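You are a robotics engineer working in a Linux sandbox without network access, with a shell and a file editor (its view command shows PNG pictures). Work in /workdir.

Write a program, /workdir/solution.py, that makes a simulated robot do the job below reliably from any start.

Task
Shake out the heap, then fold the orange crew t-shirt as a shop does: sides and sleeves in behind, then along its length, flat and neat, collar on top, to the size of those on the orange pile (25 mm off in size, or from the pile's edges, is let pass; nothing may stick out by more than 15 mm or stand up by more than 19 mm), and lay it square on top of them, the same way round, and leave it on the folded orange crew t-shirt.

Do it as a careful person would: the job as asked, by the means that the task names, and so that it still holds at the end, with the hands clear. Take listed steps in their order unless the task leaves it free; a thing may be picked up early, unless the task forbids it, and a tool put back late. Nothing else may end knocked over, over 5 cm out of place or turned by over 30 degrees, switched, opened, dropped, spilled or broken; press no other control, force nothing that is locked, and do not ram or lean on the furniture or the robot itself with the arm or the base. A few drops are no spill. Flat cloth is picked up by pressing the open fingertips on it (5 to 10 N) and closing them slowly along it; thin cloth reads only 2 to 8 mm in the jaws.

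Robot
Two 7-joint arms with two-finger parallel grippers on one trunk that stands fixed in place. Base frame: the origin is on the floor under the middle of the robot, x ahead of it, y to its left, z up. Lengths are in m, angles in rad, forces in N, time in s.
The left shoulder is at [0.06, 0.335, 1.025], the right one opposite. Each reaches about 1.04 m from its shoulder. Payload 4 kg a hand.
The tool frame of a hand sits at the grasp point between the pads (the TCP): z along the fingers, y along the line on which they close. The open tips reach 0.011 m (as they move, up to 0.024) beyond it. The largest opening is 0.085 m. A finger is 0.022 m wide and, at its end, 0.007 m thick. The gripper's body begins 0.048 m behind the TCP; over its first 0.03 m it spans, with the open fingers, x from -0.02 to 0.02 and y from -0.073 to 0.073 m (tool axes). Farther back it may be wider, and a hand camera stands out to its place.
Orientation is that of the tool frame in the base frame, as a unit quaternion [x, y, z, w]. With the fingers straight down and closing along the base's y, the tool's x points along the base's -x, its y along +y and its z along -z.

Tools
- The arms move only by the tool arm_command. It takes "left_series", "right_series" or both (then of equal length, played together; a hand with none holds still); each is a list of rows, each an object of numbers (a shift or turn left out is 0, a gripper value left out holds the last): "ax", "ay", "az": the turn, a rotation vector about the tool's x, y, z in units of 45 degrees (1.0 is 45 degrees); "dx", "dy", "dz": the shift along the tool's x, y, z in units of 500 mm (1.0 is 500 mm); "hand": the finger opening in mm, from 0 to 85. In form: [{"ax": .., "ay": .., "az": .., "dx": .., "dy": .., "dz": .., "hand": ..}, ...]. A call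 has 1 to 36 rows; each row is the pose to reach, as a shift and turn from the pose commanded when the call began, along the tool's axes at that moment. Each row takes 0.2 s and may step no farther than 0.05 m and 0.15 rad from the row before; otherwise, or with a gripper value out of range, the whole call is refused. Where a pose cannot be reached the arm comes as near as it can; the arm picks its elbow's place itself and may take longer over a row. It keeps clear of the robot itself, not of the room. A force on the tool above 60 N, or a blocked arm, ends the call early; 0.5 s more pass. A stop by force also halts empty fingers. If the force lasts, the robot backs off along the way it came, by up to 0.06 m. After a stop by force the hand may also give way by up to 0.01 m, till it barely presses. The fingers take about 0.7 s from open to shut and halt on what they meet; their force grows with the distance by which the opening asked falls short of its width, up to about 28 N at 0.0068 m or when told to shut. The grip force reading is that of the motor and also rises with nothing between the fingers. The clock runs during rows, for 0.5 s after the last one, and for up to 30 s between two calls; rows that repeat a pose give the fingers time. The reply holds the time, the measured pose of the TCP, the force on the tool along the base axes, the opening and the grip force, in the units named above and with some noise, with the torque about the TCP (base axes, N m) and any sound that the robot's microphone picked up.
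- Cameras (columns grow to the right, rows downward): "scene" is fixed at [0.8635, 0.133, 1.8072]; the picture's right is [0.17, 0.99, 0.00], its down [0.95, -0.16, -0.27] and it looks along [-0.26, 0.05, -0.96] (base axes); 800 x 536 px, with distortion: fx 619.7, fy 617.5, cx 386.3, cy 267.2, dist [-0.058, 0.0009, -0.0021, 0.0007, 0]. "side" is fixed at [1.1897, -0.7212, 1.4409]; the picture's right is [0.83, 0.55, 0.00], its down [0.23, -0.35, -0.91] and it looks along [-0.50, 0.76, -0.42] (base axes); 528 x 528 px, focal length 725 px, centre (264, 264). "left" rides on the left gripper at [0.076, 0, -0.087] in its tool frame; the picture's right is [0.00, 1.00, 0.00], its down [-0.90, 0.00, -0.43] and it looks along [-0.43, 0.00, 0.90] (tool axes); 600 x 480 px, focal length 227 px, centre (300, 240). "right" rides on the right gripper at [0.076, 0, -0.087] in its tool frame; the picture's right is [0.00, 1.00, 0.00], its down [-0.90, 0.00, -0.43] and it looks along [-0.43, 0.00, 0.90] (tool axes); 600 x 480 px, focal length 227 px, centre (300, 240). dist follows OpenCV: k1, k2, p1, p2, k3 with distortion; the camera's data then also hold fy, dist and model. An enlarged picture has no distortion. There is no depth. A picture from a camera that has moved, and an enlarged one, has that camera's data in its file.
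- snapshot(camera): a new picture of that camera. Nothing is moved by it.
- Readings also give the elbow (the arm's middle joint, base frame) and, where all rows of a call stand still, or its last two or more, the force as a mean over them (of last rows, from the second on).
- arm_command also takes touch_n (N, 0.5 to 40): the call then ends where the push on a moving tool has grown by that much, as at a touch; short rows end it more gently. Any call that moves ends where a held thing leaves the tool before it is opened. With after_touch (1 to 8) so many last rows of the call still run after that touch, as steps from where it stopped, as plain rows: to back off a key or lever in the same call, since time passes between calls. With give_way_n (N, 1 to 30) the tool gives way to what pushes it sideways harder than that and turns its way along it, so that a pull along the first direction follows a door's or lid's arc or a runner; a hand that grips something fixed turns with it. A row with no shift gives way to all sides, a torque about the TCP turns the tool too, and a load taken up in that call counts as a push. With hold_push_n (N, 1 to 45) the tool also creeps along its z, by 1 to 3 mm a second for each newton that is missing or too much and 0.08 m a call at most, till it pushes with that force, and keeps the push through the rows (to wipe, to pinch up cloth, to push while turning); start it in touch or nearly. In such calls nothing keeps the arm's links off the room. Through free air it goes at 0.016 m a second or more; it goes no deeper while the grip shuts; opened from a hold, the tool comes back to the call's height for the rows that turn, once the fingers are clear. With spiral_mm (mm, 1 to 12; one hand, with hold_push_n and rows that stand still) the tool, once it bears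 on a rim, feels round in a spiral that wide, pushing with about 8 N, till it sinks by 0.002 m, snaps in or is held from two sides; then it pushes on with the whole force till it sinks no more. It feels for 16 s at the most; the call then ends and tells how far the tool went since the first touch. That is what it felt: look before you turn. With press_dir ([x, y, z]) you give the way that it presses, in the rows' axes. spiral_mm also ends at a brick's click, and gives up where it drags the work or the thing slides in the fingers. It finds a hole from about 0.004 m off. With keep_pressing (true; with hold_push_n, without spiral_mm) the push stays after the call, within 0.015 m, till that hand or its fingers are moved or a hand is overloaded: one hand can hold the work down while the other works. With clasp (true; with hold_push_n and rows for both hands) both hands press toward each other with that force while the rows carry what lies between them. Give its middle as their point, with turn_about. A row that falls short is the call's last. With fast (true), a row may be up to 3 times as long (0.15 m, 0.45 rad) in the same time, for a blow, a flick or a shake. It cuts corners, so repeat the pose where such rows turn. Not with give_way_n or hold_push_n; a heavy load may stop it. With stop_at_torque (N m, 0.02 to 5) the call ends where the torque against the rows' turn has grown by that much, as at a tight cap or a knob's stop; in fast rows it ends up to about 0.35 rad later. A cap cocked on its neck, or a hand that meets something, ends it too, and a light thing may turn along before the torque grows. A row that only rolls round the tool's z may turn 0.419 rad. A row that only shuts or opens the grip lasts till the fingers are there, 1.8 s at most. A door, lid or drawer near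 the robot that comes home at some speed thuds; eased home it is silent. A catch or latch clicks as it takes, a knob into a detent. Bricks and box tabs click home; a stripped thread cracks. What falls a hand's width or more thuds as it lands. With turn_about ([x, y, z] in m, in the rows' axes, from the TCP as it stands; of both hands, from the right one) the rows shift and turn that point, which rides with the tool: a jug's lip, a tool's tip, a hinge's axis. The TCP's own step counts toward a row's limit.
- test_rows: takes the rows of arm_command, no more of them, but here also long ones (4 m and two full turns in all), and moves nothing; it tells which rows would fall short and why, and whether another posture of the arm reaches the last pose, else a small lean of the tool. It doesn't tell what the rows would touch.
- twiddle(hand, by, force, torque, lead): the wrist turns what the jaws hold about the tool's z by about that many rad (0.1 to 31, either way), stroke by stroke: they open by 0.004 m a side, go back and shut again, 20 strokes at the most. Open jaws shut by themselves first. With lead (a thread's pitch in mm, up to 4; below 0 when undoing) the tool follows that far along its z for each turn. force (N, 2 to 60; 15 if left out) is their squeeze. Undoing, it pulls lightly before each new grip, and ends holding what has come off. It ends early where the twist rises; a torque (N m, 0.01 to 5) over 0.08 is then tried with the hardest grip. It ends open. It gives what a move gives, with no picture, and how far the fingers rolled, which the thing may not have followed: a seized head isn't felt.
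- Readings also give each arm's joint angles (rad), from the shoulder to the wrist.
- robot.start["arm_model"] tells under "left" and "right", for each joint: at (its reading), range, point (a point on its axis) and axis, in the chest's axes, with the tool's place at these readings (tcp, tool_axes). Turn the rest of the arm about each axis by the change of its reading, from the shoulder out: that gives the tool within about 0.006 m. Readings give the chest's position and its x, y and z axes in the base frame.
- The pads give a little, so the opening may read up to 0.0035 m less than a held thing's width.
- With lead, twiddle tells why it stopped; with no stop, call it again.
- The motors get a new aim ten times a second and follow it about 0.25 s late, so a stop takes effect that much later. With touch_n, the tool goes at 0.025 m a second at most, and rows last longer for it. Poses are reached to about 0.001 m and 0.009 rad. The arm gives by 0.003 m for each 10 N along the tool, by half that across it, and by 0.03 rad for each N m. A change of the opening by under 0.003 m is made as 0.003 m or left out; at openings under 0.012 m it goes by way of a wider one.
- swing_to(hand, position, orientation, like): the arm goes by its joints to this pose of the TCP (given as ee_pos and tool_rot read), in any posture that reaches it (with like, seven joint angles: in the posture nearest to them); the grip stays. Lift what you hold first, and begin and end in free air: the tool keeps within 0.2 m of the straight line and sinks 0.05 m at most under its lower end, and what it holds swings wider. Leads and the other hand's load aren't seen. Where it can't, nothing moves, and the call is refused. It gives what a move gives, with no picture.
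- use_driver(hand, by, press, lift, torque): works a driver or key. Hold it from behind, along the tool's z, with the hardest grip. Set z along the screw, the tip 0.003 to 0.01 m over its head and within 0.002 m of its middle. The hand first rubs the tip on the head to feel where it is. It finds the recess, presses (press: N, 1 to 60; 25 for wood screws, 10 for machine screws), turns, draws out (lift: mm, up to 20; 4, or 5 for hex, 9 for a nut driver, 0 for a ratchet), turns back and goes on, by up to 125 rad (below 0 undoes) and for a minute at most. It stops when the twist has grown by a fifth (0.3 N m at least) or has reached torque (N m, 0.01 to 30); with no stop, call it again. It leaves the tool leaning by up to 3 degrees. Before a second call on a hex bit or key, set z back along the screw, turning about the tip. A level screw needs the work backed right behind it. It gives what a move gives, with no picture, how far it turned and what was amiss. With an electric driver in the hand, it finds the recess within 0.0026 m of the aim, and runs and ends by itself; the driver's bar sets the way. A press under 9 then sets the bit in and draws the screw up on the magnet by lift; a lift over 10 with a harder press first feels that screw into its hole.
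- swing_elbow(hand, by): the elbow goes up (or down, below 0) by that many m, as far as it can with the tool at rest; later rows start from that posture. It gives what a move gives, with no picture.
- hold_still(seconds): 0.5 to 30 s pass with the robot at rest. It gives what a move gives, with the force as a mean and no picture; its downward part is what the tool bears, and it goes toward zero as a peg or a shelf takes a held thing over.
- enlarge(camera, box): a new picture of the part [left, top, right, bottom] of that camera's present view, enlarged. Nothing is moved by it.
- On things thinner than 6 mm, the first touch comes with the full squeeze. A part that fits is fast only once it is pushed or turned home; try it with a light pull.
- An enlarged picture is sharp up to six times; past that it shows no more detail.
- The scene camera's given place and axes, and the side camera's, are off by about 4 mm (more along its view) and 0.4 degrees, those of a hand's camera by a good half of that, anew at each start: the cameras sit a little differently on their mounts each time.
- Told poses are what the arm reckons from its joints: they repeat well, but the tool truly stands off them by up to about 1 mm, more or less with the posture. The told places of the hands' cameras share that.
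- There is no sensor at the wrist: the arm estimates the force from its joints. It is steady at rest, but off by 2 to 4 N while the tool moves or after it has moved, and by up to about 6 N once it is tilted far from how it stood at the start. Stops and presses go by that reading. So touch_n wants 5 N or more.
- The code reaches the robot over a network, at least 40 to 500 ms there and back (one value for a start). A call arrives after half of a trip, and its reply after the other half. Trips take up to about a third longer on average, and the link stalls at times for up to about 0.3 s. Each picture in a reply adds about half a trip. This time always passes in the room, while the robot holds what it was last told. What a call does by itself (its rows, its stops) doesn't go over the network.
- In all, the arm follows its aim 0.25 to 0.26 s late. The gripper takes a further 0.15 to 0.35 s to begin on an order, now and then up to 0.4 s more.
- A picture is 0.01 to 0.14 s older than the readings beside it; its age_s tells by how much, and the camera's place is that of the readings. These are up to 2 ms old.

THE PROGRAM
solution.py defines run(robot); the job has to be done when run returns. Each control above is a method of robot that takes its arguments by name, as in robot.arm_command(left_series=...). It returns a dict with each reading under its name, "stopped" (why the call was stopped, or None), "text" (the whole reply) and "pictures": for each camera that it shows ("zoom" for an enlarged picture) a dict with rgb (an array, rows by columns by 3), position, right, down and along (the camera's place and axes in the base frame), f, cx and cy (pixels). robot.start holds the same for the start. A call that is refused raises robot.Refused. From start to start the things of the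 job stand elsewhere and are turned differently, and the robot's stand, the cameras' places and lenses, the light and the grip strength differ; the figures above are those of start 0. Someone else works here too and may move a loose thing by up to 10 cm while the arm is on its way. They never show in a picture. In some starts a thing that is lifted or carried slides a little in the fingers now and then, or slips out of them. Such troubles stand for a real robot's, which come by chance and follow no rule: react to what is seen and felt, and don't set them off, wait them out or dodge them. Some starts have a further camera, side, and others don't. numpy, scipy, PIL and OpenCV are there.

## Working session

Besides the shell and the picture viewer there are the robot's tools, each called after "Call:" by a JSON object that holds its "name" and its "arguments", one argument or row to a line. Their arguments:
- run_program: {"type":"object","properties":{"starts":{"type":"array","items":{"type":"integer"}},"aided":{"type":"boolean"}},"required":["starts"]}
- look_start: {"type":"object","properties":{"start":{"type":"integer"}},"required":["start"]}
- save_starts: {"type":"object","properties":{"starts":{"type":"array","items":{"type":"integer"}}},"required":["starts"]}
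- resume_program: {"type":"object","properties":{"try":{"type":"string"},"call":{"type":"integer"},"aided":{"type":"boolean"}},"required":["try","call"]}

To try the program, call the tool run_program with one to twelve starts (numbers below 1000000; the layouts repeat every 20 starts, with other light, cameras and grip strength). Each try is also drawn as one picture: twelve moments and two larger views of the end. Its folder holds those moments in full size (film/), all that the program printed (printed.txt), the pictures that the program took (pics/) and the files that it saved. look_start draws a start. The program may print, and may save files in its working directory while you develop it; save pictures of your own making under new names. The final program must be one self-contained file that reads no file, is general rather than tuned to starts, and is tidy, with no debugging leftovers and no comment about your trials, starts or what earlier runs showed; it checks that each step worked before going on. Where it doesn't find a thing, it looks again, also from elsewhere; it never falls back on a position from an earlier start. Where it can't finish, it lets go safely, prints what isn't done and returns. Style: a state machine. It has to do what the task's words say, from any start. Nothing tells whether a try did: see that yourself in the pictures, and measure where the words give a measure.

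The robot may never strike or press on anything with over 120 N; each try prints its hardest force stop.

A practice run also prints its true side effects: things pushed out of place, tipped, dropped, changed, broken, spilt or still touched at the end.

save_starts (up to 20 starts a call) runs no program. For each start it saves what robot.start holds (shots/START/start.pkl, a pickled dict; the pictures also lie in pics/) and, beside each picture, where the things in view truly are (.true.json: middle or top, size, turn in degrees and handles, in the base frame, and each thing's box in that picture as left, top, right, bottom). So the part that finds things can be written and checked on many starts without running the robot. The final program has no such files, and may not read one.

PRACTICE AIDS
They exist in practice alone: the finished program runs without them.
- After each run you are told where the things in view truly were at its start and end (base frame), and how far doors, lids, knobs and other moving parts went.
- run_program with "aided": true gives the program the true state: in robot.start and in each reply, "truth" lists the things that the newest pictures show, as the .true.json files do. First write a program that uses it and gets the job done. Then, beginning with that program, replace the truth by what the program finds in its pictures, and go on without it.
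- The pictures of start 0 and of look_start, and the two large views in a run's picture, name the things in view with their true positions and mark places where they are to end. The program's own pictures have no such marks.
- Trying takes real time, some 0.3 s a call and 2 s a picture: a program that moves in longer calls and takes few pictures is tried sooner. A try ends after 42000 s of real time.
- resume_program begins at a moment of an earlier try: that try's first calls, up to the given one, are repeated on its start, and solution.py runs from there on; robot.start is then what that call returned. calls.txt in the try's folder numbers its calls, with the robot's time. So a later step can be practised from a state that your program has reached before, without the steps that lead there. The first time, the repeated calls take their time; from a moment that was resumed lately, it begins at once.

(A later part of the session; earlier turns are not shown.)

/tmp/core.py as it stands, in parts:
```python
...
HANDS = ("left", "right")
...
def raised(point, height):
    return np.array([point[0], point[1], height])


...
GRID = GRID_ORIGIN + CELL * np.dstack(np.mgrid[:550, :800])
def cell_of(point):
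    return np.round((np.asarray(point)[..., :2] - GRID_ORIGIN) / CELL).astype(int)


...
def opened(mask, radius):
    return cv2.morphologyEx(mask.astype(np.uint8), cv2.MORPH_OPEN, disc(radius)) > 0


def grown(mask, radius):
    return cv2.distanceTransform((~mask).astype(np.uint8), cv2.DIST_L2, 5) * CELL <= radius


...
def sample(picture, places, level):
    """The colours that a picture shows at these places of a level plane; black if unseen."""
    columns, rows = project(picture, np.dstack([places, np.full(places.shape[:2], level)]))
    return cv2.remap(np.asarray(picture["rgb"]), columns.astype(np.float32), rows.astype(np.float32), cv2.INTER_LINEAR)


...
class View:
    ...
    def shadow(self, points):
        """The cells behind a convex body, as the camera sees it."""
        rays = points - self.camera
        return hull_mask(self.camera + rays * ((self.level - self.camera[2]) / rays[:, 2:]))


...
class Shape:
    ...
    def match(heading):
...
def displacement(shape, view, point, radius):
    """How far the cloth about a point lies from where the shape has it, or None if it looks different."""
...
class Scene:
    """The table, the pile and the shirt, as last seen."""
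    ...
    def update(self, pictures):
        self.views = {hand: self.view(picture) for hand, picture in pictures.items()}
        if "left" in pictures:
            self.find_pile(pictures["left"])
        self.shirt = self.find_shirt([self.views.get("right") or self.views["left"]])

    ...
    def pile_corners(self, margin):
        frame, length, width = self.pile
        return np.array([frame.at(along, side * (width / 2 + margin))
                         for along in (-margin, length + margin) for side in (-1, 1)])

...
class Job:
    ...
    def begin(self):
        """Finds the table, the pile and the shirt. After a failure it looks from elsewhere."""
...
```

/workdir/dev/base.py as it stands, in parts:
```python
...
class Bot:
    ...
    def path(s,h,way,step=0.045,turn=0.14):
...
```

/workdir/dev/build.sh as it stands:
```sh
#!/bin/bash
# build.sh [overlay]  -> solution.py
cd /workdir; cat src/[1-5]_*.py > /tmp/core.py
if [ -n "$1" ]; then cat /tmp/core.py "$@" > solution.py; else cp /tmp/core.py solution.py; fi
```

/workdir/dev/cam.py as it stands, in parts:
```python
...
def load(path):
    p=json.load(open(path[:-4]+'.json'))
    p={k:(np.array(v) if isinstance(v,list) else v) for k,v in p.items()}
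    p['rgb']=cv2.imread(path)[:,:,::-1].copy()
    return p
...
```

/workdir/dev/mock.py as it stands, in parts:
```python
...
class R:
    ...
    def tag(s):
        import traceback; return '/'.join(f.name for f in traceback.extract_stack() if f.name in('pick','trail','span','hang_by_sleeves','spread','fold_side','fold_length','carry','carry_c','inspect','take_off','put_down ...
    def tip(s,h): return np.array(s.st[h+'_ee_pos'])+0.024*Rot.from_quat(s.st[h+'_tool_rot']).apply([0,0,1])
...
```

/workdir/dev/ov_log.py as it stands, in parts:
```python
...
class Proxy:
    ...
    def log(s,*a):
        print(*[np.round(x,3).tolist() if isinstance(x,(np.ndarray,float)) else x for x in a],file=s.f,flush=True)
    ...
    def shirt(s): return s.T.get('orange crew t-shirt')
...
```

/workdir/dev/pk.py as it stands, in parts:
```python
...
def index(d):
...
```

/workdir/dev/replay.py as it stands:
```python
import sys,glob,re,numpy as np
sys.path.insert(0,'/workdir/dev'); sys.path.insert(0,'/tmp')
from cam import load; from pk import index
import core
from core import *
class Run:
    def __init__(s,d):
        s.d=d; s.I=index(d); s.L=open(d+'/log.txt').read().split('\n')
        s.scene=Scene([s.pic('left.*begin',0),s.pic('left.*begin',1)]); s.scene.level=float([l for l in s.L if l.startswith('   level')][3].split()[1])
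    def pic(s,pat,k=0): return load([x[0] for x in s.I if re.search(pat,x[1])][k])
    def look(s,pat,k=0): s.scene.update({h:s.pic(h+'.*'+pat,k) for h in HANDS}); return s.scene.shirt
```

View /workdir/view/a.png

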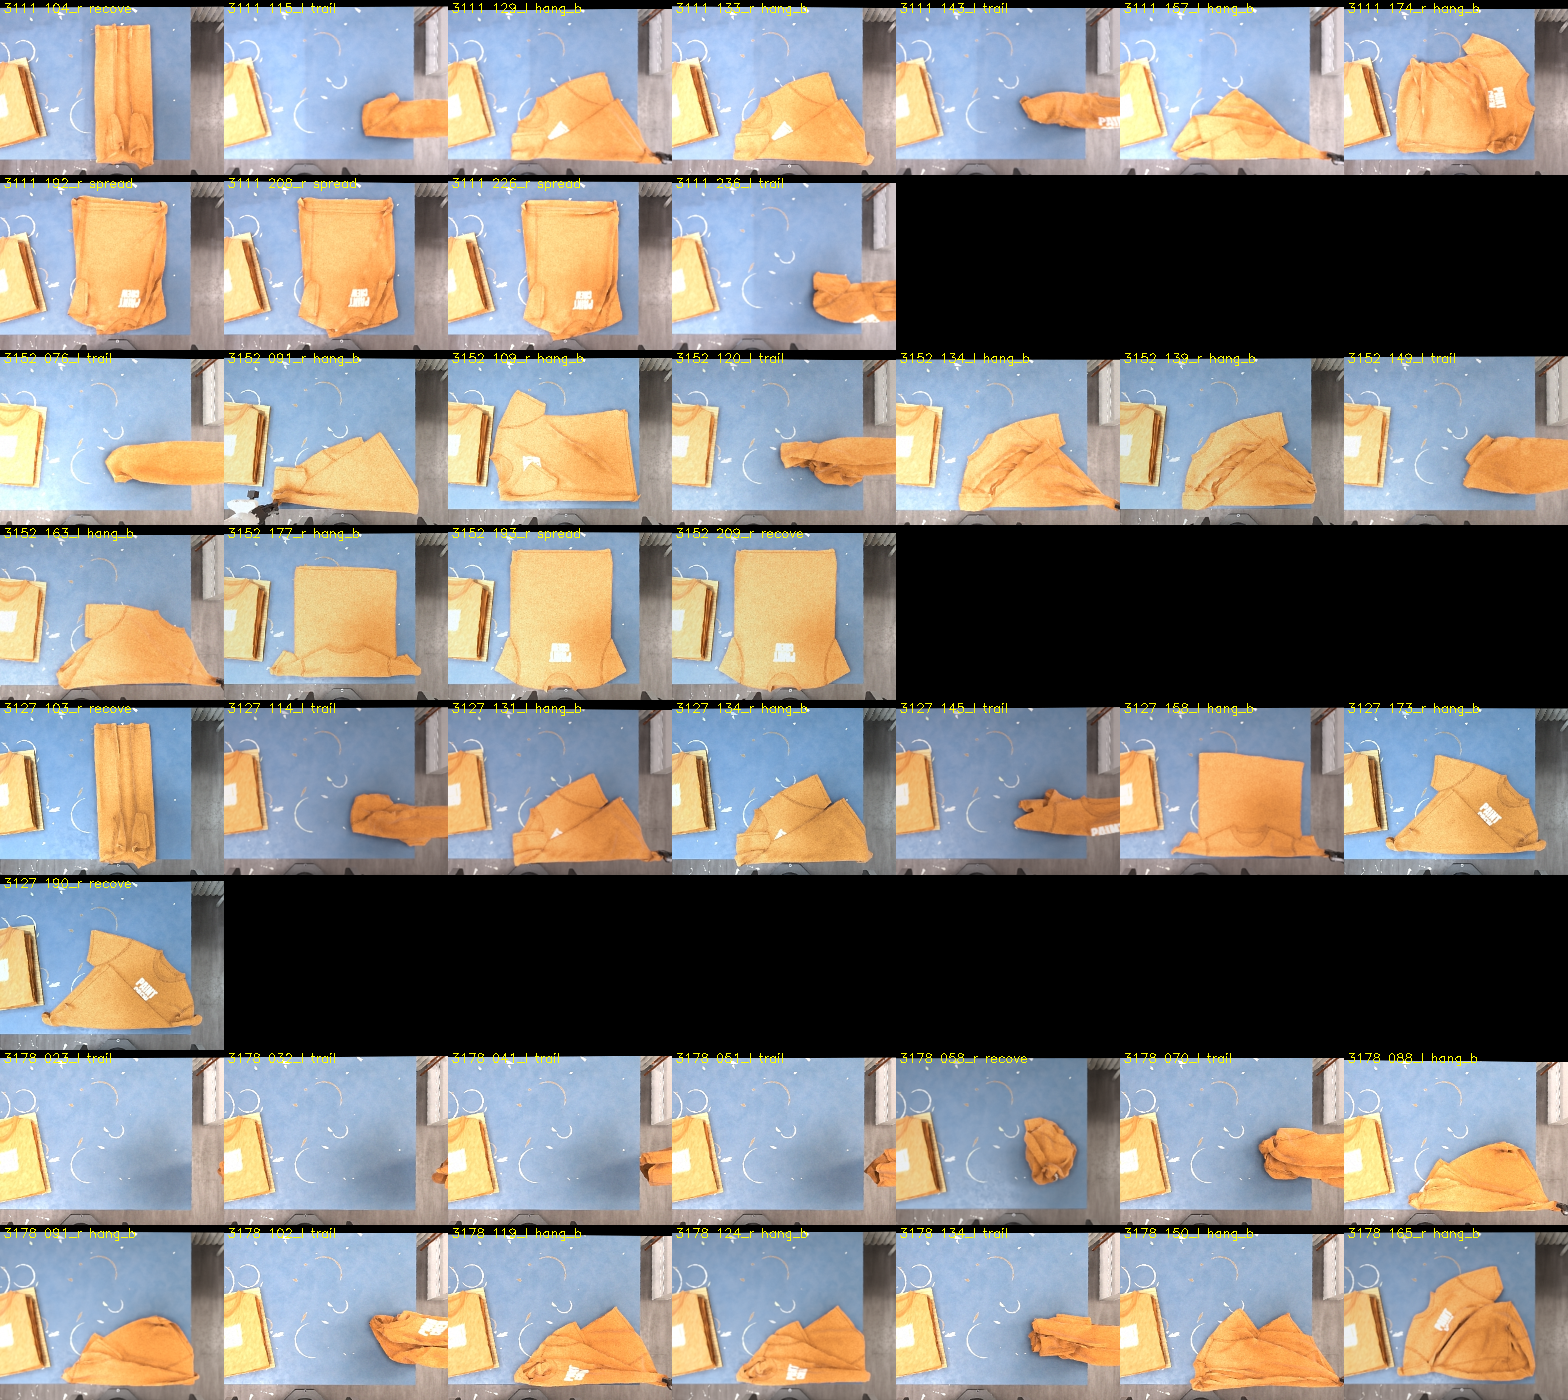

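```bash
cd /workdir && for s in 3075 3202 3060 3023; do echo == $s; sed -n '/STATE fold_length/,/STATE carry/p' runs/012_start$s/log.txt | grep 'spot\|^#\|!' | grep -v 'look\|over_pile' | sed 's/ t [0-9.]* wall [0-9]*//; s/key dist.*//; s/fold_length/FL/g; s/deeper 0.0//' | cut -c1-185| head -8 ; done; grep -A14 Traceback runs/012_start3199/log.txt | grep 'File' | cut -c1-120; python3 - <<'E'
import glob,re,numpy as np
for st in ('span','hang_by_sleeves','spread'):
    o=[]
    for d in sorted(glob.glob('/workdir/runs/01[012]_*')):
        L=[l for l in open(d+'/log.txt') if re.match(r'#\d+ %s/pull_taut\[1\]'%st,l)]
        if L:
            m=re.findall(r'[LR] (\[.*?\])',L[0]); o.append(np.linalg.norm(np.subtract(eval(m[0]),eval(m[1])))+0.016)
    print(st,np.sort(np.round(o,3)))
E
```

```text
== 3075
   spot left [1.003, 0.045]  open 0.038 goal [-0.504, 0.009] 
   spot right [0.999, -0.213]  open 0.038 goal [-0.504, 0.009] 
#79 FL/FL/grasp/grasp[6] L [0.947, 0.057, 0.837] 37.9 0.1 [2.5, 2.3, 6.4] R [0.95, -0.212, 0.845] 37.9 0.1 [-1.0, 3.8, 2.1]
#82 FL/FL/grasp/grasp[4] L [0.992, 0.047, 0.751] 38.4 1.2 [-2.3, 4.1, 11.7] R [1.003, -0.213, 0.75] 38.4 0.7 [-3.5, 2.2, 7.7]
#83 FL/grasp/grasp/pinch[6] L [0.99, 0.032, 0.752] 4.8 3.6 [0.2, 3.1, 7.9] R [1.003, -0.197, 0.751] 3.6 35.2 [-2.4, 1.0, 8.3]
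#84 FL/grasp/grasp/pinch[1] L [0.988, 0.033, 0.764] 2.4 34.9 [1.7, 3.0, 2.0] R [1.0, -0.199, 0.759] 3.6 35.0 [-1.3, 1.8, -0.6]
#87 FL/FL[16] L [0.485, 0.043, 0.782] 2.4 34.5 [2.2, 1.6, 0.6] R [0.495, -0.188, 0.782] 3.6 34.9 [-1.5, 0.8, 0.8]
== 3202
   spot left [0.986, -0.007]  open 0.038 goal [-0.474, -0.013] 
   spot right [0.993, -0.263]  open 0.038 goal [-0.474, -0.013] 
#91 FL/FL/grasp/grasp[6] L [0.934, 0.007, 0.843] 37.9 0.0 [-0.4, -0.6, -0.2] R [0.946, -0.267, 0.844] 37.9 0.1 [0.6, 1.5, 2.8]
#94 FL/FL/grasp/grasp[4] L [0.972, -0.011, 0.751] 38.8 1.3 [-5.1, 0.5, 8.4] R [0.993, -0.268, 0.75] 38.4 1.0 [-1.7, 0.1, 7.3]
#95 FL/grasp/grasp/pinch[6] L [0.972, -0.024, 0.752] 3.6 7.1 [-2.6, 1.2, 8.0] R [0.993, -0.253, 0.751] 5.2 6.3 [0.1, -1.1, 8.2]
#96 FL/grasp/grasp/pinch[1] L [0.969, -0.021, 0.76] 2.4 4.3 [-1.3, -1.7, -2.0] R [0.99, -0.253, 0.763] 4.3 3.4 [1.2, 0.2, 0.7]
#99 FL/FL[14] L [0.494, -0.032, 0.783] 2.4 4.3 [0.2, -1.8, -1.3] R [0.515, -0.265, 0.781] 4.3 3.6 [1.1, 0.2, 0.7]
== 3060
   spot left [0.99, 0.011]  open 0.038 goal [-0.491, -0.014] 
   spot right [0.998, -0.237]  open 0.038 goal [-0.491, -0.014] 
#78 FL/FL/grasp/grasp[6] L [0.935, 0.027, 0.825] 37.4 0.0 [1.4, 1.8, -0.1] R [0.945, -0.238, 0.832] 38.5 0.2 [1.0, 0.3, 1.2]
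#81 FL/FL/grasp/grasp[4] L [0.995, 0.006, 0.752] 37.4 0.6 [2.6, 2.9, 3.5] R [1.0, -0.239, 0.75] 38.5 0.0 [2.1, 0.0, 3.5]
#82 FL/grasp/grasp/pinch[6] L [0.997, -0.011, 0.753] 2.9 42.6 [-0.5, 2.2, 7.8] R [1.0, -0.223, 0.75] 3.2 42.9 [0.4, -0.8, 7.4]
#83 FL/grasp/grasp/pinch[1] L [0.996, -0.01, 0.769] 2.9 42.8 [0.7, 2.4, 0.6] R [0.998, -0.224, 0.763] 3.2 42.5 [1.2, -0.2, -0.7]
#86 FL/FL[15] L [0.506, -0.025, 0.781] 2.9 42.8 [1.5, 1.8, 0.1] R [0.508, -0.236, 0.786] 3.2 43.3 [1.2, 1.1, 0.3]
== 3023
   spot left [1.005, 0.055]  open 0.038 goal [-0.498, 0.001] 
   spot right [1.004, -0.197]  open 0.038 goal [-0.498, 0.001] 
#78 FL/FL/grasp/grasp[6] L [0.949, 0.063, 0.829] 38.1 0.1 [-0.7, -1.2, 1.9] R [0.949, -0.202, 0.829] 38.1 0.1 [1.0, 1.8, -0.3]
#81 FL/FL/grasp/grasp[4] L [1.001, 0.053, 0.752] 38.1 0.6 [-2.0, -1.2, 4.0] R [1.0, -0.201, 0.75] 38.1 0.1 [1.0, -0.1, 2.3]
#82 FL/grasp/grasp/pinch[6] L [1.002, 0.036, 0.752] 1.6 44.6 [-1.2, -2.3, 7.3] R [1.001, -0.185, 0.751] 2.4 44.4 [1.0, 0.1, 7.3]
#83 FL/grasp/grasp/pinch[1] L [1.001, 0.038, 0.768] 1.6 44.6 [-1.6, -0.7, 1.7] R [1.0, -0.185, 0.769] 2.4 44.7 [-0.7, 1.0, -0.1]
#86 FL/FL[15] L [0.503, 0.038, 0.781] 1.6 44.1 [-0.9, 0.1, 0.2] R [0.503, -0.182, 0.781] 2.4 44.8 [0.6, 1.1, -0.4]
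  File "solution.py", line 1339, in run
  File "solution.py", line 1323, in run
  File "solution.py", line 903, in pick
  File "solution.py", line 1294, in grasp
  File "solution.py", line 783, in grasp
  File "solution.py", line 1290, in logged
span [0.66  0.696 0.714 0.729 0.73  0.731 0.733 0.736 0.737 0.739 0.744 0.752
 0.755 0.756 0.758 0.764 0.771 0.773 0.78  0.788 0.788 0.789 0.79  0.794
 0.796 0.797 0.797 0.799 0.802 0.804 0.805 0.805 0.81  0.826 0.832]
hang_by_sleeves [0.579 0.609 0.63  0.633 0.643 0.649 0.65  0.664 0.667 0.67  0.67  0.67
 0.672 0.673 0.675 0.679 0.679 0.68  0.68  0.681 0.681 0.683 0.684 0.684
 0.686 0.687 0.688 0.689 0.689 0.69  0.691 0.692 0.693 0.696]
spread [0.405 0.443 0.444 0.446 0.446 0.447 0.448 0.451 0.453 0.454 0.454 0.455
 0.456 0.457 0.458 0.459 0.46  0.46  0.461 0.461 0.462 0.464 0.464 0.464
 0.465 0.465 0.467 0.468 0.469 0.469 0.473 0.477 0.484]
```

```bash
cd /workdir && grep -n -i 'roll\|VAR\|lean' dev/ov8.py dev/ov9.py dev/sol_b8.py dev/e5.py dev/e4.py | cut -c1-220 | head -30; for s in 3001 3023 3045 3060 3075 3086 3202 3111 3127; do sed -n '/STATE fold_sides/,/STATE fold_length/p' runs/012_start$s/log.txt | grep -B60 -m2 'after side' | grep '^     K\|after side' | awk '/after/{printf "%s ", last} {last=$NF} END{print ""}'; done; python3 dev/tv.py view/a.png 5 'runs/012_start3001,runs/012_start3023,runs/012_start3045,runs/012_start3086,runs/012_start3202' 0.33,0.68,-0.28,0.08,0.001 0.755 'enlarge.*fold_side' 'right.*fold_side/grasp@1'
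```

```text
dev/ov8.py:4:VAR={ # side L: bite, sleeve bite, wipe, roll | side R | top: bite yaw wipe drop arc | carry
dev/ov8.py:97:class DevArms(Arms):
dev/ov8.py:106:    global SIDE_BITE,SLEEVE_BITE,SIDE_WIPE,SIDE_ROLL,TOP_BITE,TOP_YAW,TOP_WIPE,TOP_DROP,TOP_ARC,CARRY,TOP_PULL,TOP_EXTRA
dev/ov8.py:110:    l,r,(TOP_BITE,TOP_YAW,TOP_WIPE,TOP_DROP,TOP_ARC),CARRY=VAR[key]; R.log('VAR',VAR[key])
dev/ov8.py:111:    SIDE_BITE,SLEEVE_BITE,SIDE_WIPE,SIDE_ROLL=[dict(left=a,right=b) for a,b in zip(l,r)]
dev/ov8.py:118:    job=DevJob(R); job.arms=DevArms(R); job.arms.job=job
dev/ov9.py:4:VAR={ # scheme, arc, sleeve allowance, carry inset, beyond
dev/ov9.py:84:class DevArms(Arms):
dev/ov9.py:93:    R=Proxy(robot); p=R.T['orange pile']['top'][:2]; key=min(VAR,key=lambda k:distance(LAY[k],p))
dev/ov9.py:94:    SCHEME,ARC,SIDE_ALLOWANCE['sleeve'],CARRY_INSET,BEYOND=VAR[key]; R.log('VAR',key,VAR[key])
dev/ov9.py:99:    job=DevJob(R); job.arms=DevArms(R); job.arms.job=job
dev/sol_b8.py:89:def leaned(hand, tip, turn):
dev/sol_b8.py:90:    """The orientation, leaned as far as the reach needs: outward for far places, down for near ones."""
dev/sol_b8.py:117:        for lean in np.arange(tilt, 0.76 + 0.4 * share, 0.02):
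dev/sol_b8.py:118:            turn = aim(yaw + (straight - yaw) * share, lean)
dev/sol_b8.py:187:            return Via(tip, leaned(hand, tip, between(start.turn, goal.turn, share)), goal.grip)
dev/sol_b8.py:611:SIDE_ROLL = {"left": 0.0, "right": 0.0}
dev/sol_b8.py:918:                turn = leaned(hand, self.table(end, 0.02), spot.turn) * Rotation.from_rotvec([0, 0, sign * SIDE_ROLL[side]])
dev/sol_b8.py:926:            leaves[hand] = ([Via(wiped, pace=0.018), Via(wiped + (-0.02, 0, 0.07))] if wipe and not (hand == far and SIDE_ROLL[side])
dev/sol_b8.py:1121:VAR={ # side L: bite, sleeve bite, wipe, roll | side R | top: bite yaw wipe drop arc | carry
dev/sol_b8.py:1214:class DevArms(Arms):
dev/sol_b8.py:1223:    global SIDE_BITE,SLEEVE_BITE,SIDE_WIPE,SIDE_ROLL,TOP_BITE,TOP_YAW,TOP_WIPE,TOP_DROP,TOP_ARC,CARRY,TOP_PULL,TOP_EXTRA
dev/sol_b8.py:1227:    l,r,(TOP_BITE,TOP_YAW,TOP_WIPE,TOP_DROP,TOP_ARC),CARRY=VAR[key]; R.log('VAR',VAR[key])
dev/sol_b8.py:1228:    SIDE_BITE,SLEEVE_BITE,SIDE_WIPE,SIDE_ROLL=[dict(left=a,right=b) for a,b in zip(l,r)]
dev/sol_b8.py:1235:    job=DevJob(R); job.arms=DevArms(R); job.arms.job=job
dev/e5.py:1:VAR={ # first, second point, shake, width, push, style, lay2, side, end yaw
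dev/e5.py:14:    v=VAR[round(robot.start['pictures']['scene']['f'])]; b.log(*v)
dev/e4.py:1:VAR={ # first, shake, width, push, style, lay1, lay2, side, half
dev/e4.py:25:    v=VAR[round(robot.start['pictures']['scene']['f'])]; b.log(*v)
0.777 0.781 
0.771 0.774 
0.771 0.789 
0.778 0.78 
0.779 0.779 
0.776 0.778 
0.783 0.783 
0.776 0.776 
0.781 0.781 
```

View /workdir/view/a.png

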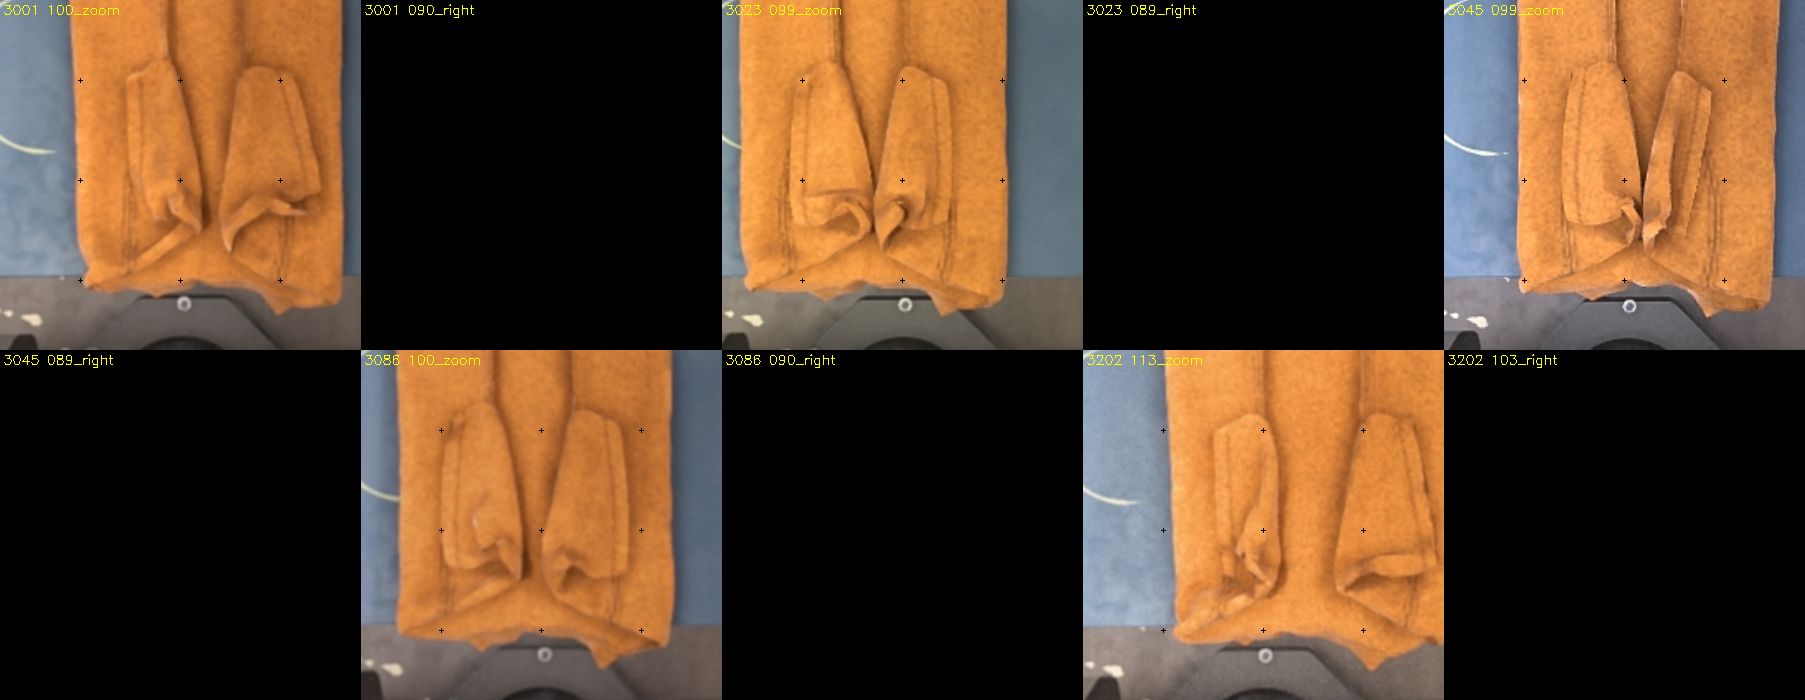

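```bash
cd /workdir
grep -v '^     [JK]' runs/012_start3199/log.txt | sed 's/ t [0-9.]* wall [0-9]*//' | cut -c1-190 | sed -n '12,60p' | grep -v '^ *File\|^    [a-z^~]'; cat dev/mock.py
```

```text
== STATE survey
   survey area 0.064 print False hem None
== STATE pick
Traceback (most recent call last):
IndexError: index -9223372036854775808 is out of bounds for axis 0 with size 550

   snapshot scene call 9 
   snapshot side call 10 
   snapshot left call 11 
   snapshot right call 12 
"""kinematic mock with a synthetic scene whose shirt follows the stages"""
import pickle,sys,numpy as np,os,glob,json,cv2,time
sys.path.insert(0,'/workdir/dev'); from kin import *
ns={}; exec(compile(open('/workdir/solution.py').read(),'solution.py','exec'),ns)
class Refused(Exception): pass
rng=np.random.default_rng(0); RES=0.002; O=np.array([-0.3,-1.2])
def px(P): return np.round((np.asarray(P)-O)[:,::-1]/RES).astype(np.int32)
noise=cv2.GaussianBlur(rng.normal(size=(1100,1300)).astype(np.float32),(0,0),2)[...,None]*40
def lay(poly,col,im):
    m=np.zeros(im.shape[:2],np.uint8); cv2.fillPoly(m,[px(poly)],1); im[m>0]=(np.array(col)+noise*0.7)[m>0]
def body(c,l=1,r=1):
    half=lambda w:[(0,.23),(.41,.23),(.54,.29),(.61,.2),(.67,.08),(.655,0)] if w else [(0,.146),(.648,.146),(.67,.08),(.655,0)]
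    return [(c[0]-u,c[1]+v) for u,v in half(l)]+[(c[0]-u,c[1]-v) for u,v in half(r)[::-1]]
class R:
    Refused=Refused
    def __init__(s,k):
        s.start=pickle.load(open(f'/workdir/shots/{k}/start.pkl','rb')); s.st=dict(s.start); s.t=0; s.rec=[]
        s.arm={h:Arm(s.start['arm_model'][h]) for h in ('left','right')}; t=[]
        for f in glob.glob(f'/workdir/shots/{k}/pics/*.true.json'):
            j=json.load(open(f)); t+=[x for x in (j if isinstance(j,list) else j['things']) if x['name']=='orange pile']
        s.start['truth']=t[:1]; s.P=t[0]; s.flip=k%20 in(1,4,12); s.lays=0; s.stage='heap'; s.shut=set()
        a=np.linspace(0,6.28,30); sg=-1 if s.flip else 1
        s.poly=np.array([0.65,0])+(0.11+0.04*(np.cos(a-4.0)>0.95))[:,None]*np.c_[np.cos(a),np.sin(a)]*sg; s.placed=False
    def tag(s):
        import traceback; return '/'.join(f.name for f in traceback.extract_stack() if f.name in('pick','trail','span','hang_by_sleeves','spread','fold_side','fold_length','carry','carry_c','inspect','take_off','put_down','look','grasp','release'))
    def tip(s,h): return np.array(s.st[h+'_ee_pos'])+0.024*Rot.from_quat(s.st[h+'_tool_rot']).apply([0,0,1])
    def follow(s,kw):
        import traceback; w=[f.name for f in traceback.extract_stack()]; l,r=s.tip('left'),s.tip('right'); m=(l+r)/2
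        if 'trail' in w and 'grasp' not in w: s.placed=False; s.poly=[(0.62,0.03),(0.72,-0.2),(0.7,-0.45),(0.55,-0.45),(0.54,-0.2)] if s.st['right_finger_gap']<0.01 else [(0.62,-0.2),(0.72,0.0),(0.7,0.2),(0.55,0.2),(0.54,0.0)]
        if 'lay_toward_robot' in w:
            s.poly=[l[:2],(0.86,m[1]+0.14),(0.8,m[1]+0.02),r[:2]] if 'span' in w else [l[:2],(0.56,m[1]+.23),(0.93,m[1]+.23),(0.93,m[1]-.23),(0.56,m[1]-.23),r[:2]]
        elif 'draw' in w: s.c=(m[0]+0.017,m[1]); s.poly=body(s.c); s.folds=0
        if 'fold_side' in w and 'release' in w: s.folds+=1; s.poly=body(s.c,0,s.folds==1)
        if 'fold_length_a' in w and 'grasp' not in w and 'look' not in w and 'pair' not in w:
            s.poly=[(0.41,s.c[1]+.146),(0.85,s.c[1]+.146),(0.85,s.c[1]-.146),(0.41,s.c[1]-.146)]
        if 'fold_length' in w and 'release' in w:
            y=s.c[1]; s.poly=[(0.51,y+.146),(0.848,y+.146),(0.87,y+.08),(0.855,y),(0.87,y-.08),(0.848,y-.146),(0.51,y-.146)] if 'fold_length_a' in w else [(0.73,y+.146),(0.39,y+.146),(0.365,y+.08),(0.38,y),(0.365,y-.08),(0.39,y-.146),(0.73,y-.146)]
        if ('carry' in w or 'carry_c' in w) and 'release' in w: s.placed=True
    def render(s,h,zoom=1):
        r=Rot.from_quat(s.st[h+'_tool_rot']); p=dict(position=np.array(s.st[h+'_ee_pos'])+r.apply([0.076,0,-0.087]),right=r.apply([0,1,0]),down=r.apply([-0.903,0,-0.43]),along=r.apply([-0.43,0,0.903]),f=227.,cx=300.,cy=240.)
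        u,v=np.meshgrid(np.arange(600),np.arange(480)); d=p['along']+((u-300)/227)[...,None]*p['right']+((v-240)/227)[...,None]*p['down']
        def plane(im,z):
            t=(z-p['position'][2])/np.minimum(d[...,2],-1e-3); q=((p['position']+d*t[...,None])[...,:2]-O)/RES
            return cv2.remap(im,q[...,1].astype(np.float32),q[...,0].astype(np.float32),cv2.INTER_LINEAR)
        im=np.full((1100,1300,3),100,np.float32); lay([(.4,-.46),(1.22,-.46),(1.22,.78),(.4,.78)],(100,140,190),im)
        if not s.placed: lay(s.poly,(225,140,60),im)
        out=plane(im,0.74); a=np.radians(s.P['yaw']+90); U=np.array([np.cos(a),np.sin(a)]); V=np.array([-U[1],U[0]]); c=np.array(s.P['top'][:2])
        im=np.zeros((1100,1300,3),np.float32); lay([c+x*U+y*V for x,y in [(-.186,.143),(.164,.143),(.186,.08),(.17,0),(.186,-.08),(.164,-.143),(-.186,-.143)]],(225,140,60),im)
        lay([c+x*U+y*V for x,y in [(-.04,.04),(.04,.04),(.04,-.04),(-.04,-.04)]],(235,235,235),im)
        for z in (0.75,0.77,0.787+0.02*s.placed):
            o=plane(im,z); m=o[...,0]>150; out[m]=o[m]
        p['rgb']=np.clip(out,0,255).astype(np.uint8); return p
    def upd(s,h):
        a=s.arm[h]; p,Rm,_,P=a.fk(a.q); s.st[h+'_ee_pos']=p.tolist(); s.st[h+'_tool_rot']=Rot.from_matrix(Rm).as_quat().tolist(); s.st[h+'_joint angles']=a.q.tolist(); s.st[h+'_elbow']=P[3].tolist()
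    def links(s,h):
        a=s.arm[h]; p,Rm,_,P=a.fk(a.q); t=np.linspace(0,1,7)[:,None]
        return np.vstack([P[3]+(P[5]-P[3])*t,P[5]+(p-P[5])*t,p+Rm@[0.076,0,-0.087]])
    def arm_command(s,fast=False,**kw):
        text='a: b'; hs=[h for h in ('left','right') if h+'_series' in kw]; n=len(kw[hs[0]+'_series']); assert 1<=n<=36 and all(len(kw[h+'_series'])==n for h in hs)
        z={h:(np.array(s.st[h+'_ee_pos']),Rot.from_quat(s.st[h+'_tool_rot'])) for h in hs}; prev=dict(z); stop=None; near=9
        for i in range(n):
            dur=0.2; short=False
            for h in hs:
                x=kw[h+'_series'][i]; a=s.arm[h]; (p0,r0),(p,r)=z[h],prev[h]
                q=p0+r0.apply([x['dx']*.5,x['dy']*.5,x['dz']*.5]); u=r0*Rot.from_rotvec(np.array([x['ax'],x['ay'],x['az']])*np.pi/4); k=3 if fast else 1
                assert np.linalg.norm(q-p)<=0.05*k and (r.inv()*u).magnitude()<=0.15*k
                assert not(fast and 'hold_push_n' in kw)
                q0=a.q.copy()
                for f in (0.5,1): a.q,ep,er=a.ik(p+(q-p)*f,(r*Rot.from_rotvec((r.inv()*u).as_rotvec()*f)).as_matrix())
                dur=max(dur,np.abs(a.q-q0).max()/1.1); prev[h]=q,u; s.upd(h)
                if ep>0.005 or er>0.03: text+='\n%s out of reach row %d %.3f %.2f'%(h,i+1,ep,er); short=True
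                if 'hand' in x:
                    assert 0<=x['hand']<=85; s.st[h+'_finger_gap']=max(x['hand']/1000,0.003)
            s.rec.append((s.tag(),[(np.round(s.st[h+'_ee_pos'],4).tolist() if h not in hs else prev[h][0].round(4).tolist(),np.round(s.st[h+'_tool_rot'] if h not in hs else prev[h][1].as_quat(),4).tolist()) for h in ('left','right')])); s.t+=dur; A,B=s.links('left'),s.links('right'); near=min(near,np.linalg.norm(A[:,None]-B,axis=2).min())
            if 'touch_n' in kw and len(hs)==2:
                import traceback; w=[f.name for f in traceback.extract_stack()]
                if np.linalg.norm(s.tip('left')-s.tip('right'))>(0.79 if 'span' in w else 0.69 if 'hang_by_sleeves' in w else 0.425): stop='stopped in row %d: changed by as much as was asked'%(i+1); text+='\n'+stop; break
            if short: break
        if near<0.16: text+='\nARMS NEAR %.3f'%near
        s.t+=0.7+2*('hold_push_n' in kw); s.st['time']=round(s.t,1); s.st['text']=text; s.st['stopped']=stop; s.follow(kw)
        return dict(s.st)
    def swing_to(s,hand,position,orientation,like):
        a=s.arm[hand]; a.q,_,_=a.ik(np.array(position),Rot.from_quat(orientation).as_matrix(),np.array(like,float),80); s.upd(hand); s.t+=7.5; s.st['time']=round(s.t,1); s.st['text']='a: b'; s.st['stopped']=None; return dict(s.st)
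    def snapshot(s,camera): s.t+=0.25; return {'pictures':{camera:s.render(camera) if camera in s.arm else None}}
    def enlarge(s,camera,box):
        p=s.render(camera); p['rgb']=p['rgb'][box[1]:box[3],box[0]:box[2]].copy(); p['cx']-=box[0]; p['cy']-=box[1]; return {'pictures':{'zoom':p}}
for k in map(int,sys.argv[1:]):
    os.makedirs(f'/tmp/m/{k}',exist_ok=True); os.chdir(f'/tmp/m/{k}')
    if os.path.exists('log.txt'): os.remove('log.txt')
    r=R(k); ns['run'](r); pickle.dump(r.rec,open('rec.pkl','wb')); L=open('log.txt').read() if os.path.exists('log.txt') else ''; print(k,round(r.t),'s; shortfalls',L.count('out of reach'),'near',L.count('ARMS NEAR'),'swings',L.count('swing'))
```

```bash
cd /workdir && grep measured runs/012_start3199/log.txt; dev/build.sh dev/ov_log.py dev/ov10.py; python3 - <<'E'
import sys; sys.path.insert(0,'dev')
from replay import *
d='runs/012_start3199'; I=index(d); P=[load(x[0]) for x in I[:4]]
sc=Scene(P[:2]); sc.update({'left':P[2],'right':P[3]}); print(sc.level,sc.pile_level,sc.shirt.centre,sc.shirt.area)
ims=[]
for h,p in (('left',P[2]),('right',P[3])):
    v=sc.views[h]; im=sample(p,GRID,v.level)[...,::-1].copy(); o=im.copy(); o[v.cloth]=(0,0,255)
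    box=np.array([raised(c,l) for c in sc.pile_corners(0.02) for l in (sc.level,sc.pile_level)]); o[v.shadow(box)]//=2
    o[tuple(cell_of(sc.shirt.outline).T)]=(0,255,0); o[sc.table&~opened(sc.table,0.0)]=255
    ims.append(np.vstack([im[::-1,::-1],o[::-1,::-1]]))
cv2.imwrite('view/a.png',np.hstack(ims))
E
```

```text
== measured level 0.741 edge 0.402 lane -0.076 pile [0.635, 0.434] 2.7 0.365 0.303 top 0.783 want 0.375 0.299
0.7410000000000001 0.7830000000000001 [ 0.57912696 -0.44756548] 0.063968
```

View /workdir/view/a.png

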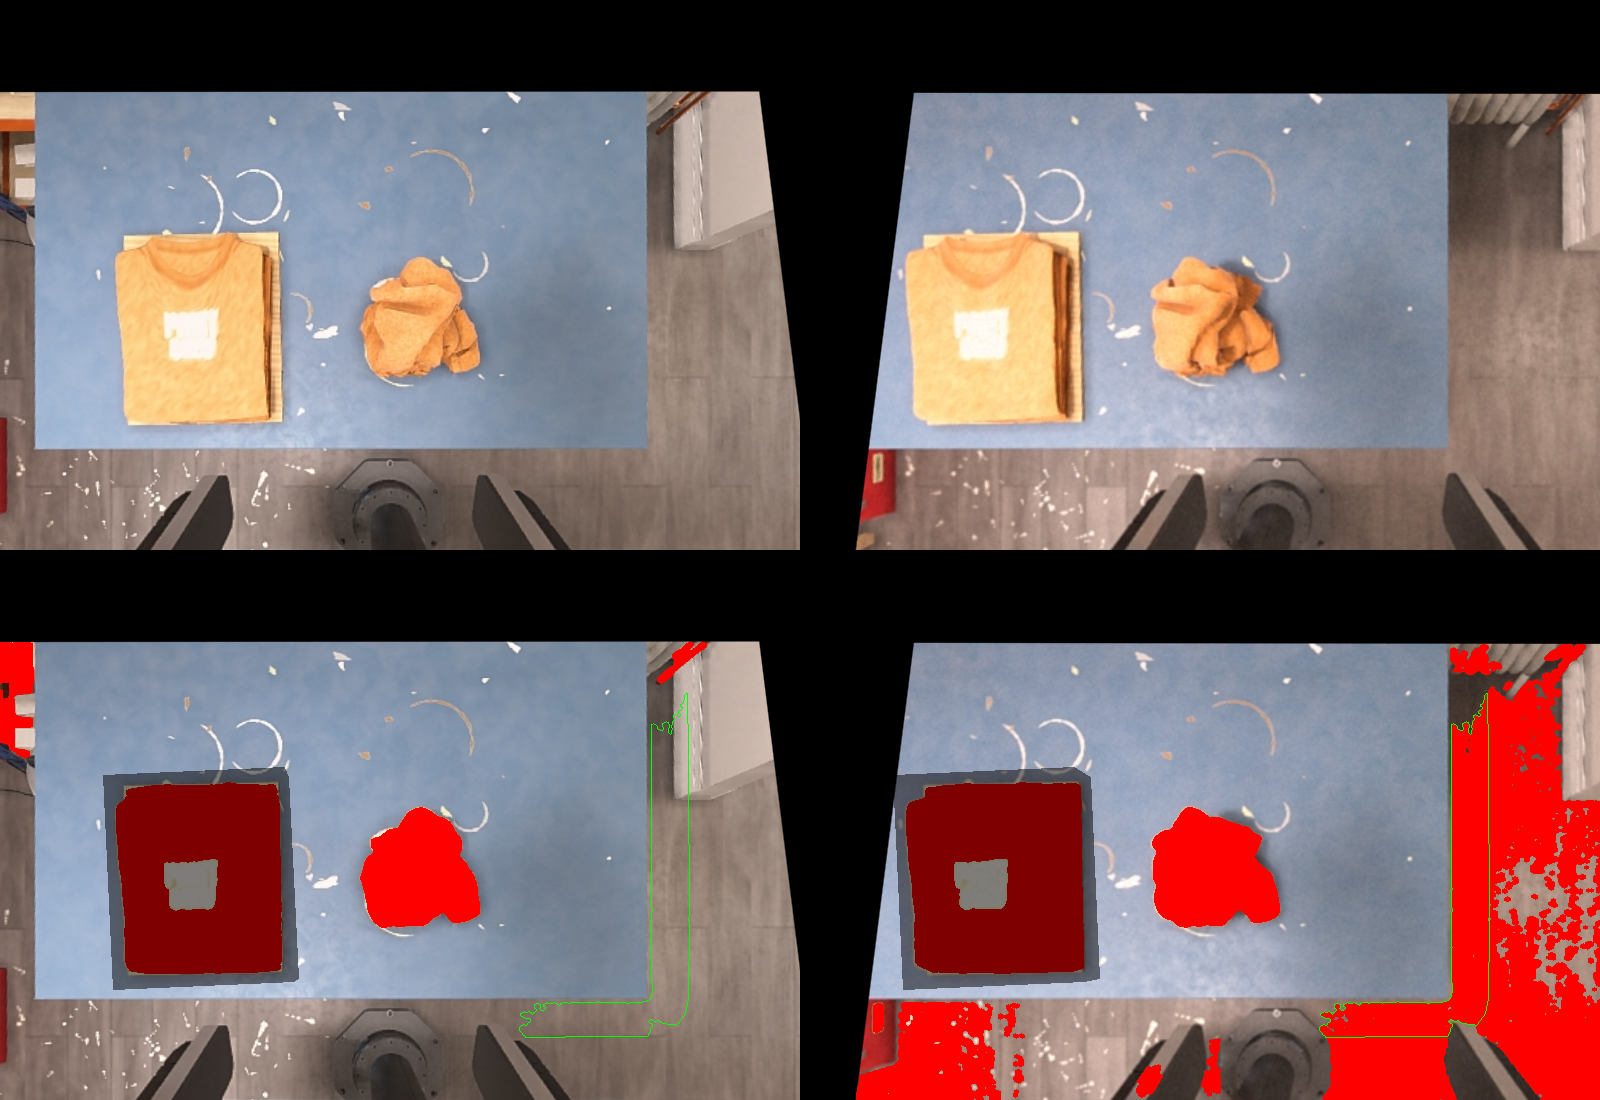

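```bash
cd /workdir && cat > dev/colstat.py <<'E'
import sys,glob,re; sys.path.insert(0,'/workdir/dev')
from replay import *
rows=[]
tb=(GRID[...,0]>0.43)&(GRID[...,0]<1.15)&(GRID[...,1]>-0.42)&(GRID[...,1]<0.7)
fl=((GRID[...,0]>0.3)&(GRID[...,0]<0.375)&(GRID[...,1]>-0.55)&(GRID[...,1]<0.3))|((GRID[...,1]>-0.56)&(GRID[...,1]<-0.49)&(GRID[...,0]>0.3)&(GRID[...,0]<1.0))
for d in sorted(glob.glob('/workdir/runs/0[01][0-9]_*')):
    try: I=index(d)
    except Exception: continue
    for h in HANDS:
        m=[x for x in I if re.search(h+'.*begin.*look',x[1])]
        if not m: continue
        p=load(m[0][0]); c=cv2.GaussianBlur(sample(p,GRID,0.745).astype(np.float32),(0,0),0.8); r,g,b=cv2.split(c); w=(r-b)/(r+b+1)
        T=tb&(w<-0.03)&(b>70); heap=opened(tb&(GRID[...,1]<0.16)&(w>0.1),0.01); heap=~grown(~heap,0.008); pile=~grown(~opened(tb&(GRID[...,1]>0.25)&(w>0.1),0.01),0.008); F=fl&(r>70)
        rows.append((d[-8:]+h[0],np.median(w[T]),np.median(w[F]),np.percentile(w[F],95),np.percentile(w[heap],2),np.median(w[heap]),np.percentile(w[pile],5),np.median(w[pile]),np.median(r[heap]),np.median(r[pile]),np.median(b[T]),np.median(r[F])))
A=np.array([r[1:] for r in rows]); print(len(A)); print('table floor floor95 heap2 heap pile5 pile | Rheap Rpile Btable Rfloor')
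np.set_printoptions(precision=2,suppress=True,linewidth=160); print(np.percentile(A,[0,10,50,90,100],axis=0))
for i in list(np.argsort(-A[:,2])[:6])+list(np.argsort(A[:,5])[:6]): print(rows[i][0],A[i])
D=A[:,1:7]-A[:,:1]; print('minus table'); print(np.percentile(D,[0,10,50,90,100],axis=0))
E
python3 dev/colstat.py
```

```text
70
table floor floor95 heap2 heap pile5 pile | Rheap Rpile Btable Rfloor
[[ -0.27  -0.03  -0.01   0.17   0.29   0.12   0.17 182.41 206.19 125.83  97.5 ]
 [ -0.2    0.03   0.05   0.22   0.36   0.17   0.21 220.01 230.61 159.63 118.01]
 [ -0.17   0.07   0.09   0.31   0.44   0.27   0.33 243.28 253.63 181.21 135.67]
 [ -0.12   0.12   0.14   0.38   0.49   0.33   0.42 253.1  254.35 216.59 160.32]
 [ -0.08   0.15   0.17   0.42   0.52   0.38   0.48 254.16 254.7  246.03 191.52]]
tart3199r [ -0.1    0.15   0.17   0.28   0.49   0.25   0.3  251.52 253.99 172.53 138.13]
tart2056l [ -0.08   0.15   0.17   0.26   0.37   0.23   0.27 254.16 254.24 208.04 191.52]
tart3075r [ -0.1    0.14   0.17   0.3    0.43   0.19   0.25 252.96 253.96 192.62 166.83]
tart1000r [ -0.11   0.15   0.16   0.37   0.52   0.34   0.4  243.68 254.17 160.   135.45]
tart2237r [ -0.11   0.12   0.16   0.33   0.44   0.27   0.31 234.47 236.98 168.64 143.73]
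tart3023r [ -0.12   0.12   0.15   0.28   0.47   0.25   0.3  252.69 254.33 184.89 147.38]
tart3152r [ -0.17   0.05   0.08   0.17   0.32   0.12   0.17 252.39 253.96 229.92 159.76]
tart3111r [ -0.16   0.06   0.09   0.2    0.38   0.15   0.19 253.11 254.29 226.23 164.52]
tart1084l [ -0.19   0.04   0.06   0.22   0.31   0.15   0.19 253.72 254.7  246.03 160.44]
tart3202r [ -0.13   0.1    0.13   0.2    0.39   0.15   0.2  252.31 253.96 197.76 156.1 ]
tart3202l [ -0.19   0.03   0.05   0.2    0.29   0.15   0.19 228.76 230.94 200.07 149.73]
tart1238r [ -0.15   0.08   0.1    0.23   0.4    0.16   0.2  253.93 254.52 216.43 153.33]
minus table
[[0.21 0.23 0.33 0.44 0.28 0.32]
 [0.22 0.25 0.38 0.52 0.33 0.38]
 [0.24 0.26 0.47 0.6  0.44 0.5 ]
 [0.25 0.27 0.56 0.66 0.5  0.6 ]
 [0.26 0.27 0.6  0.69 0.53 0.67]]
```

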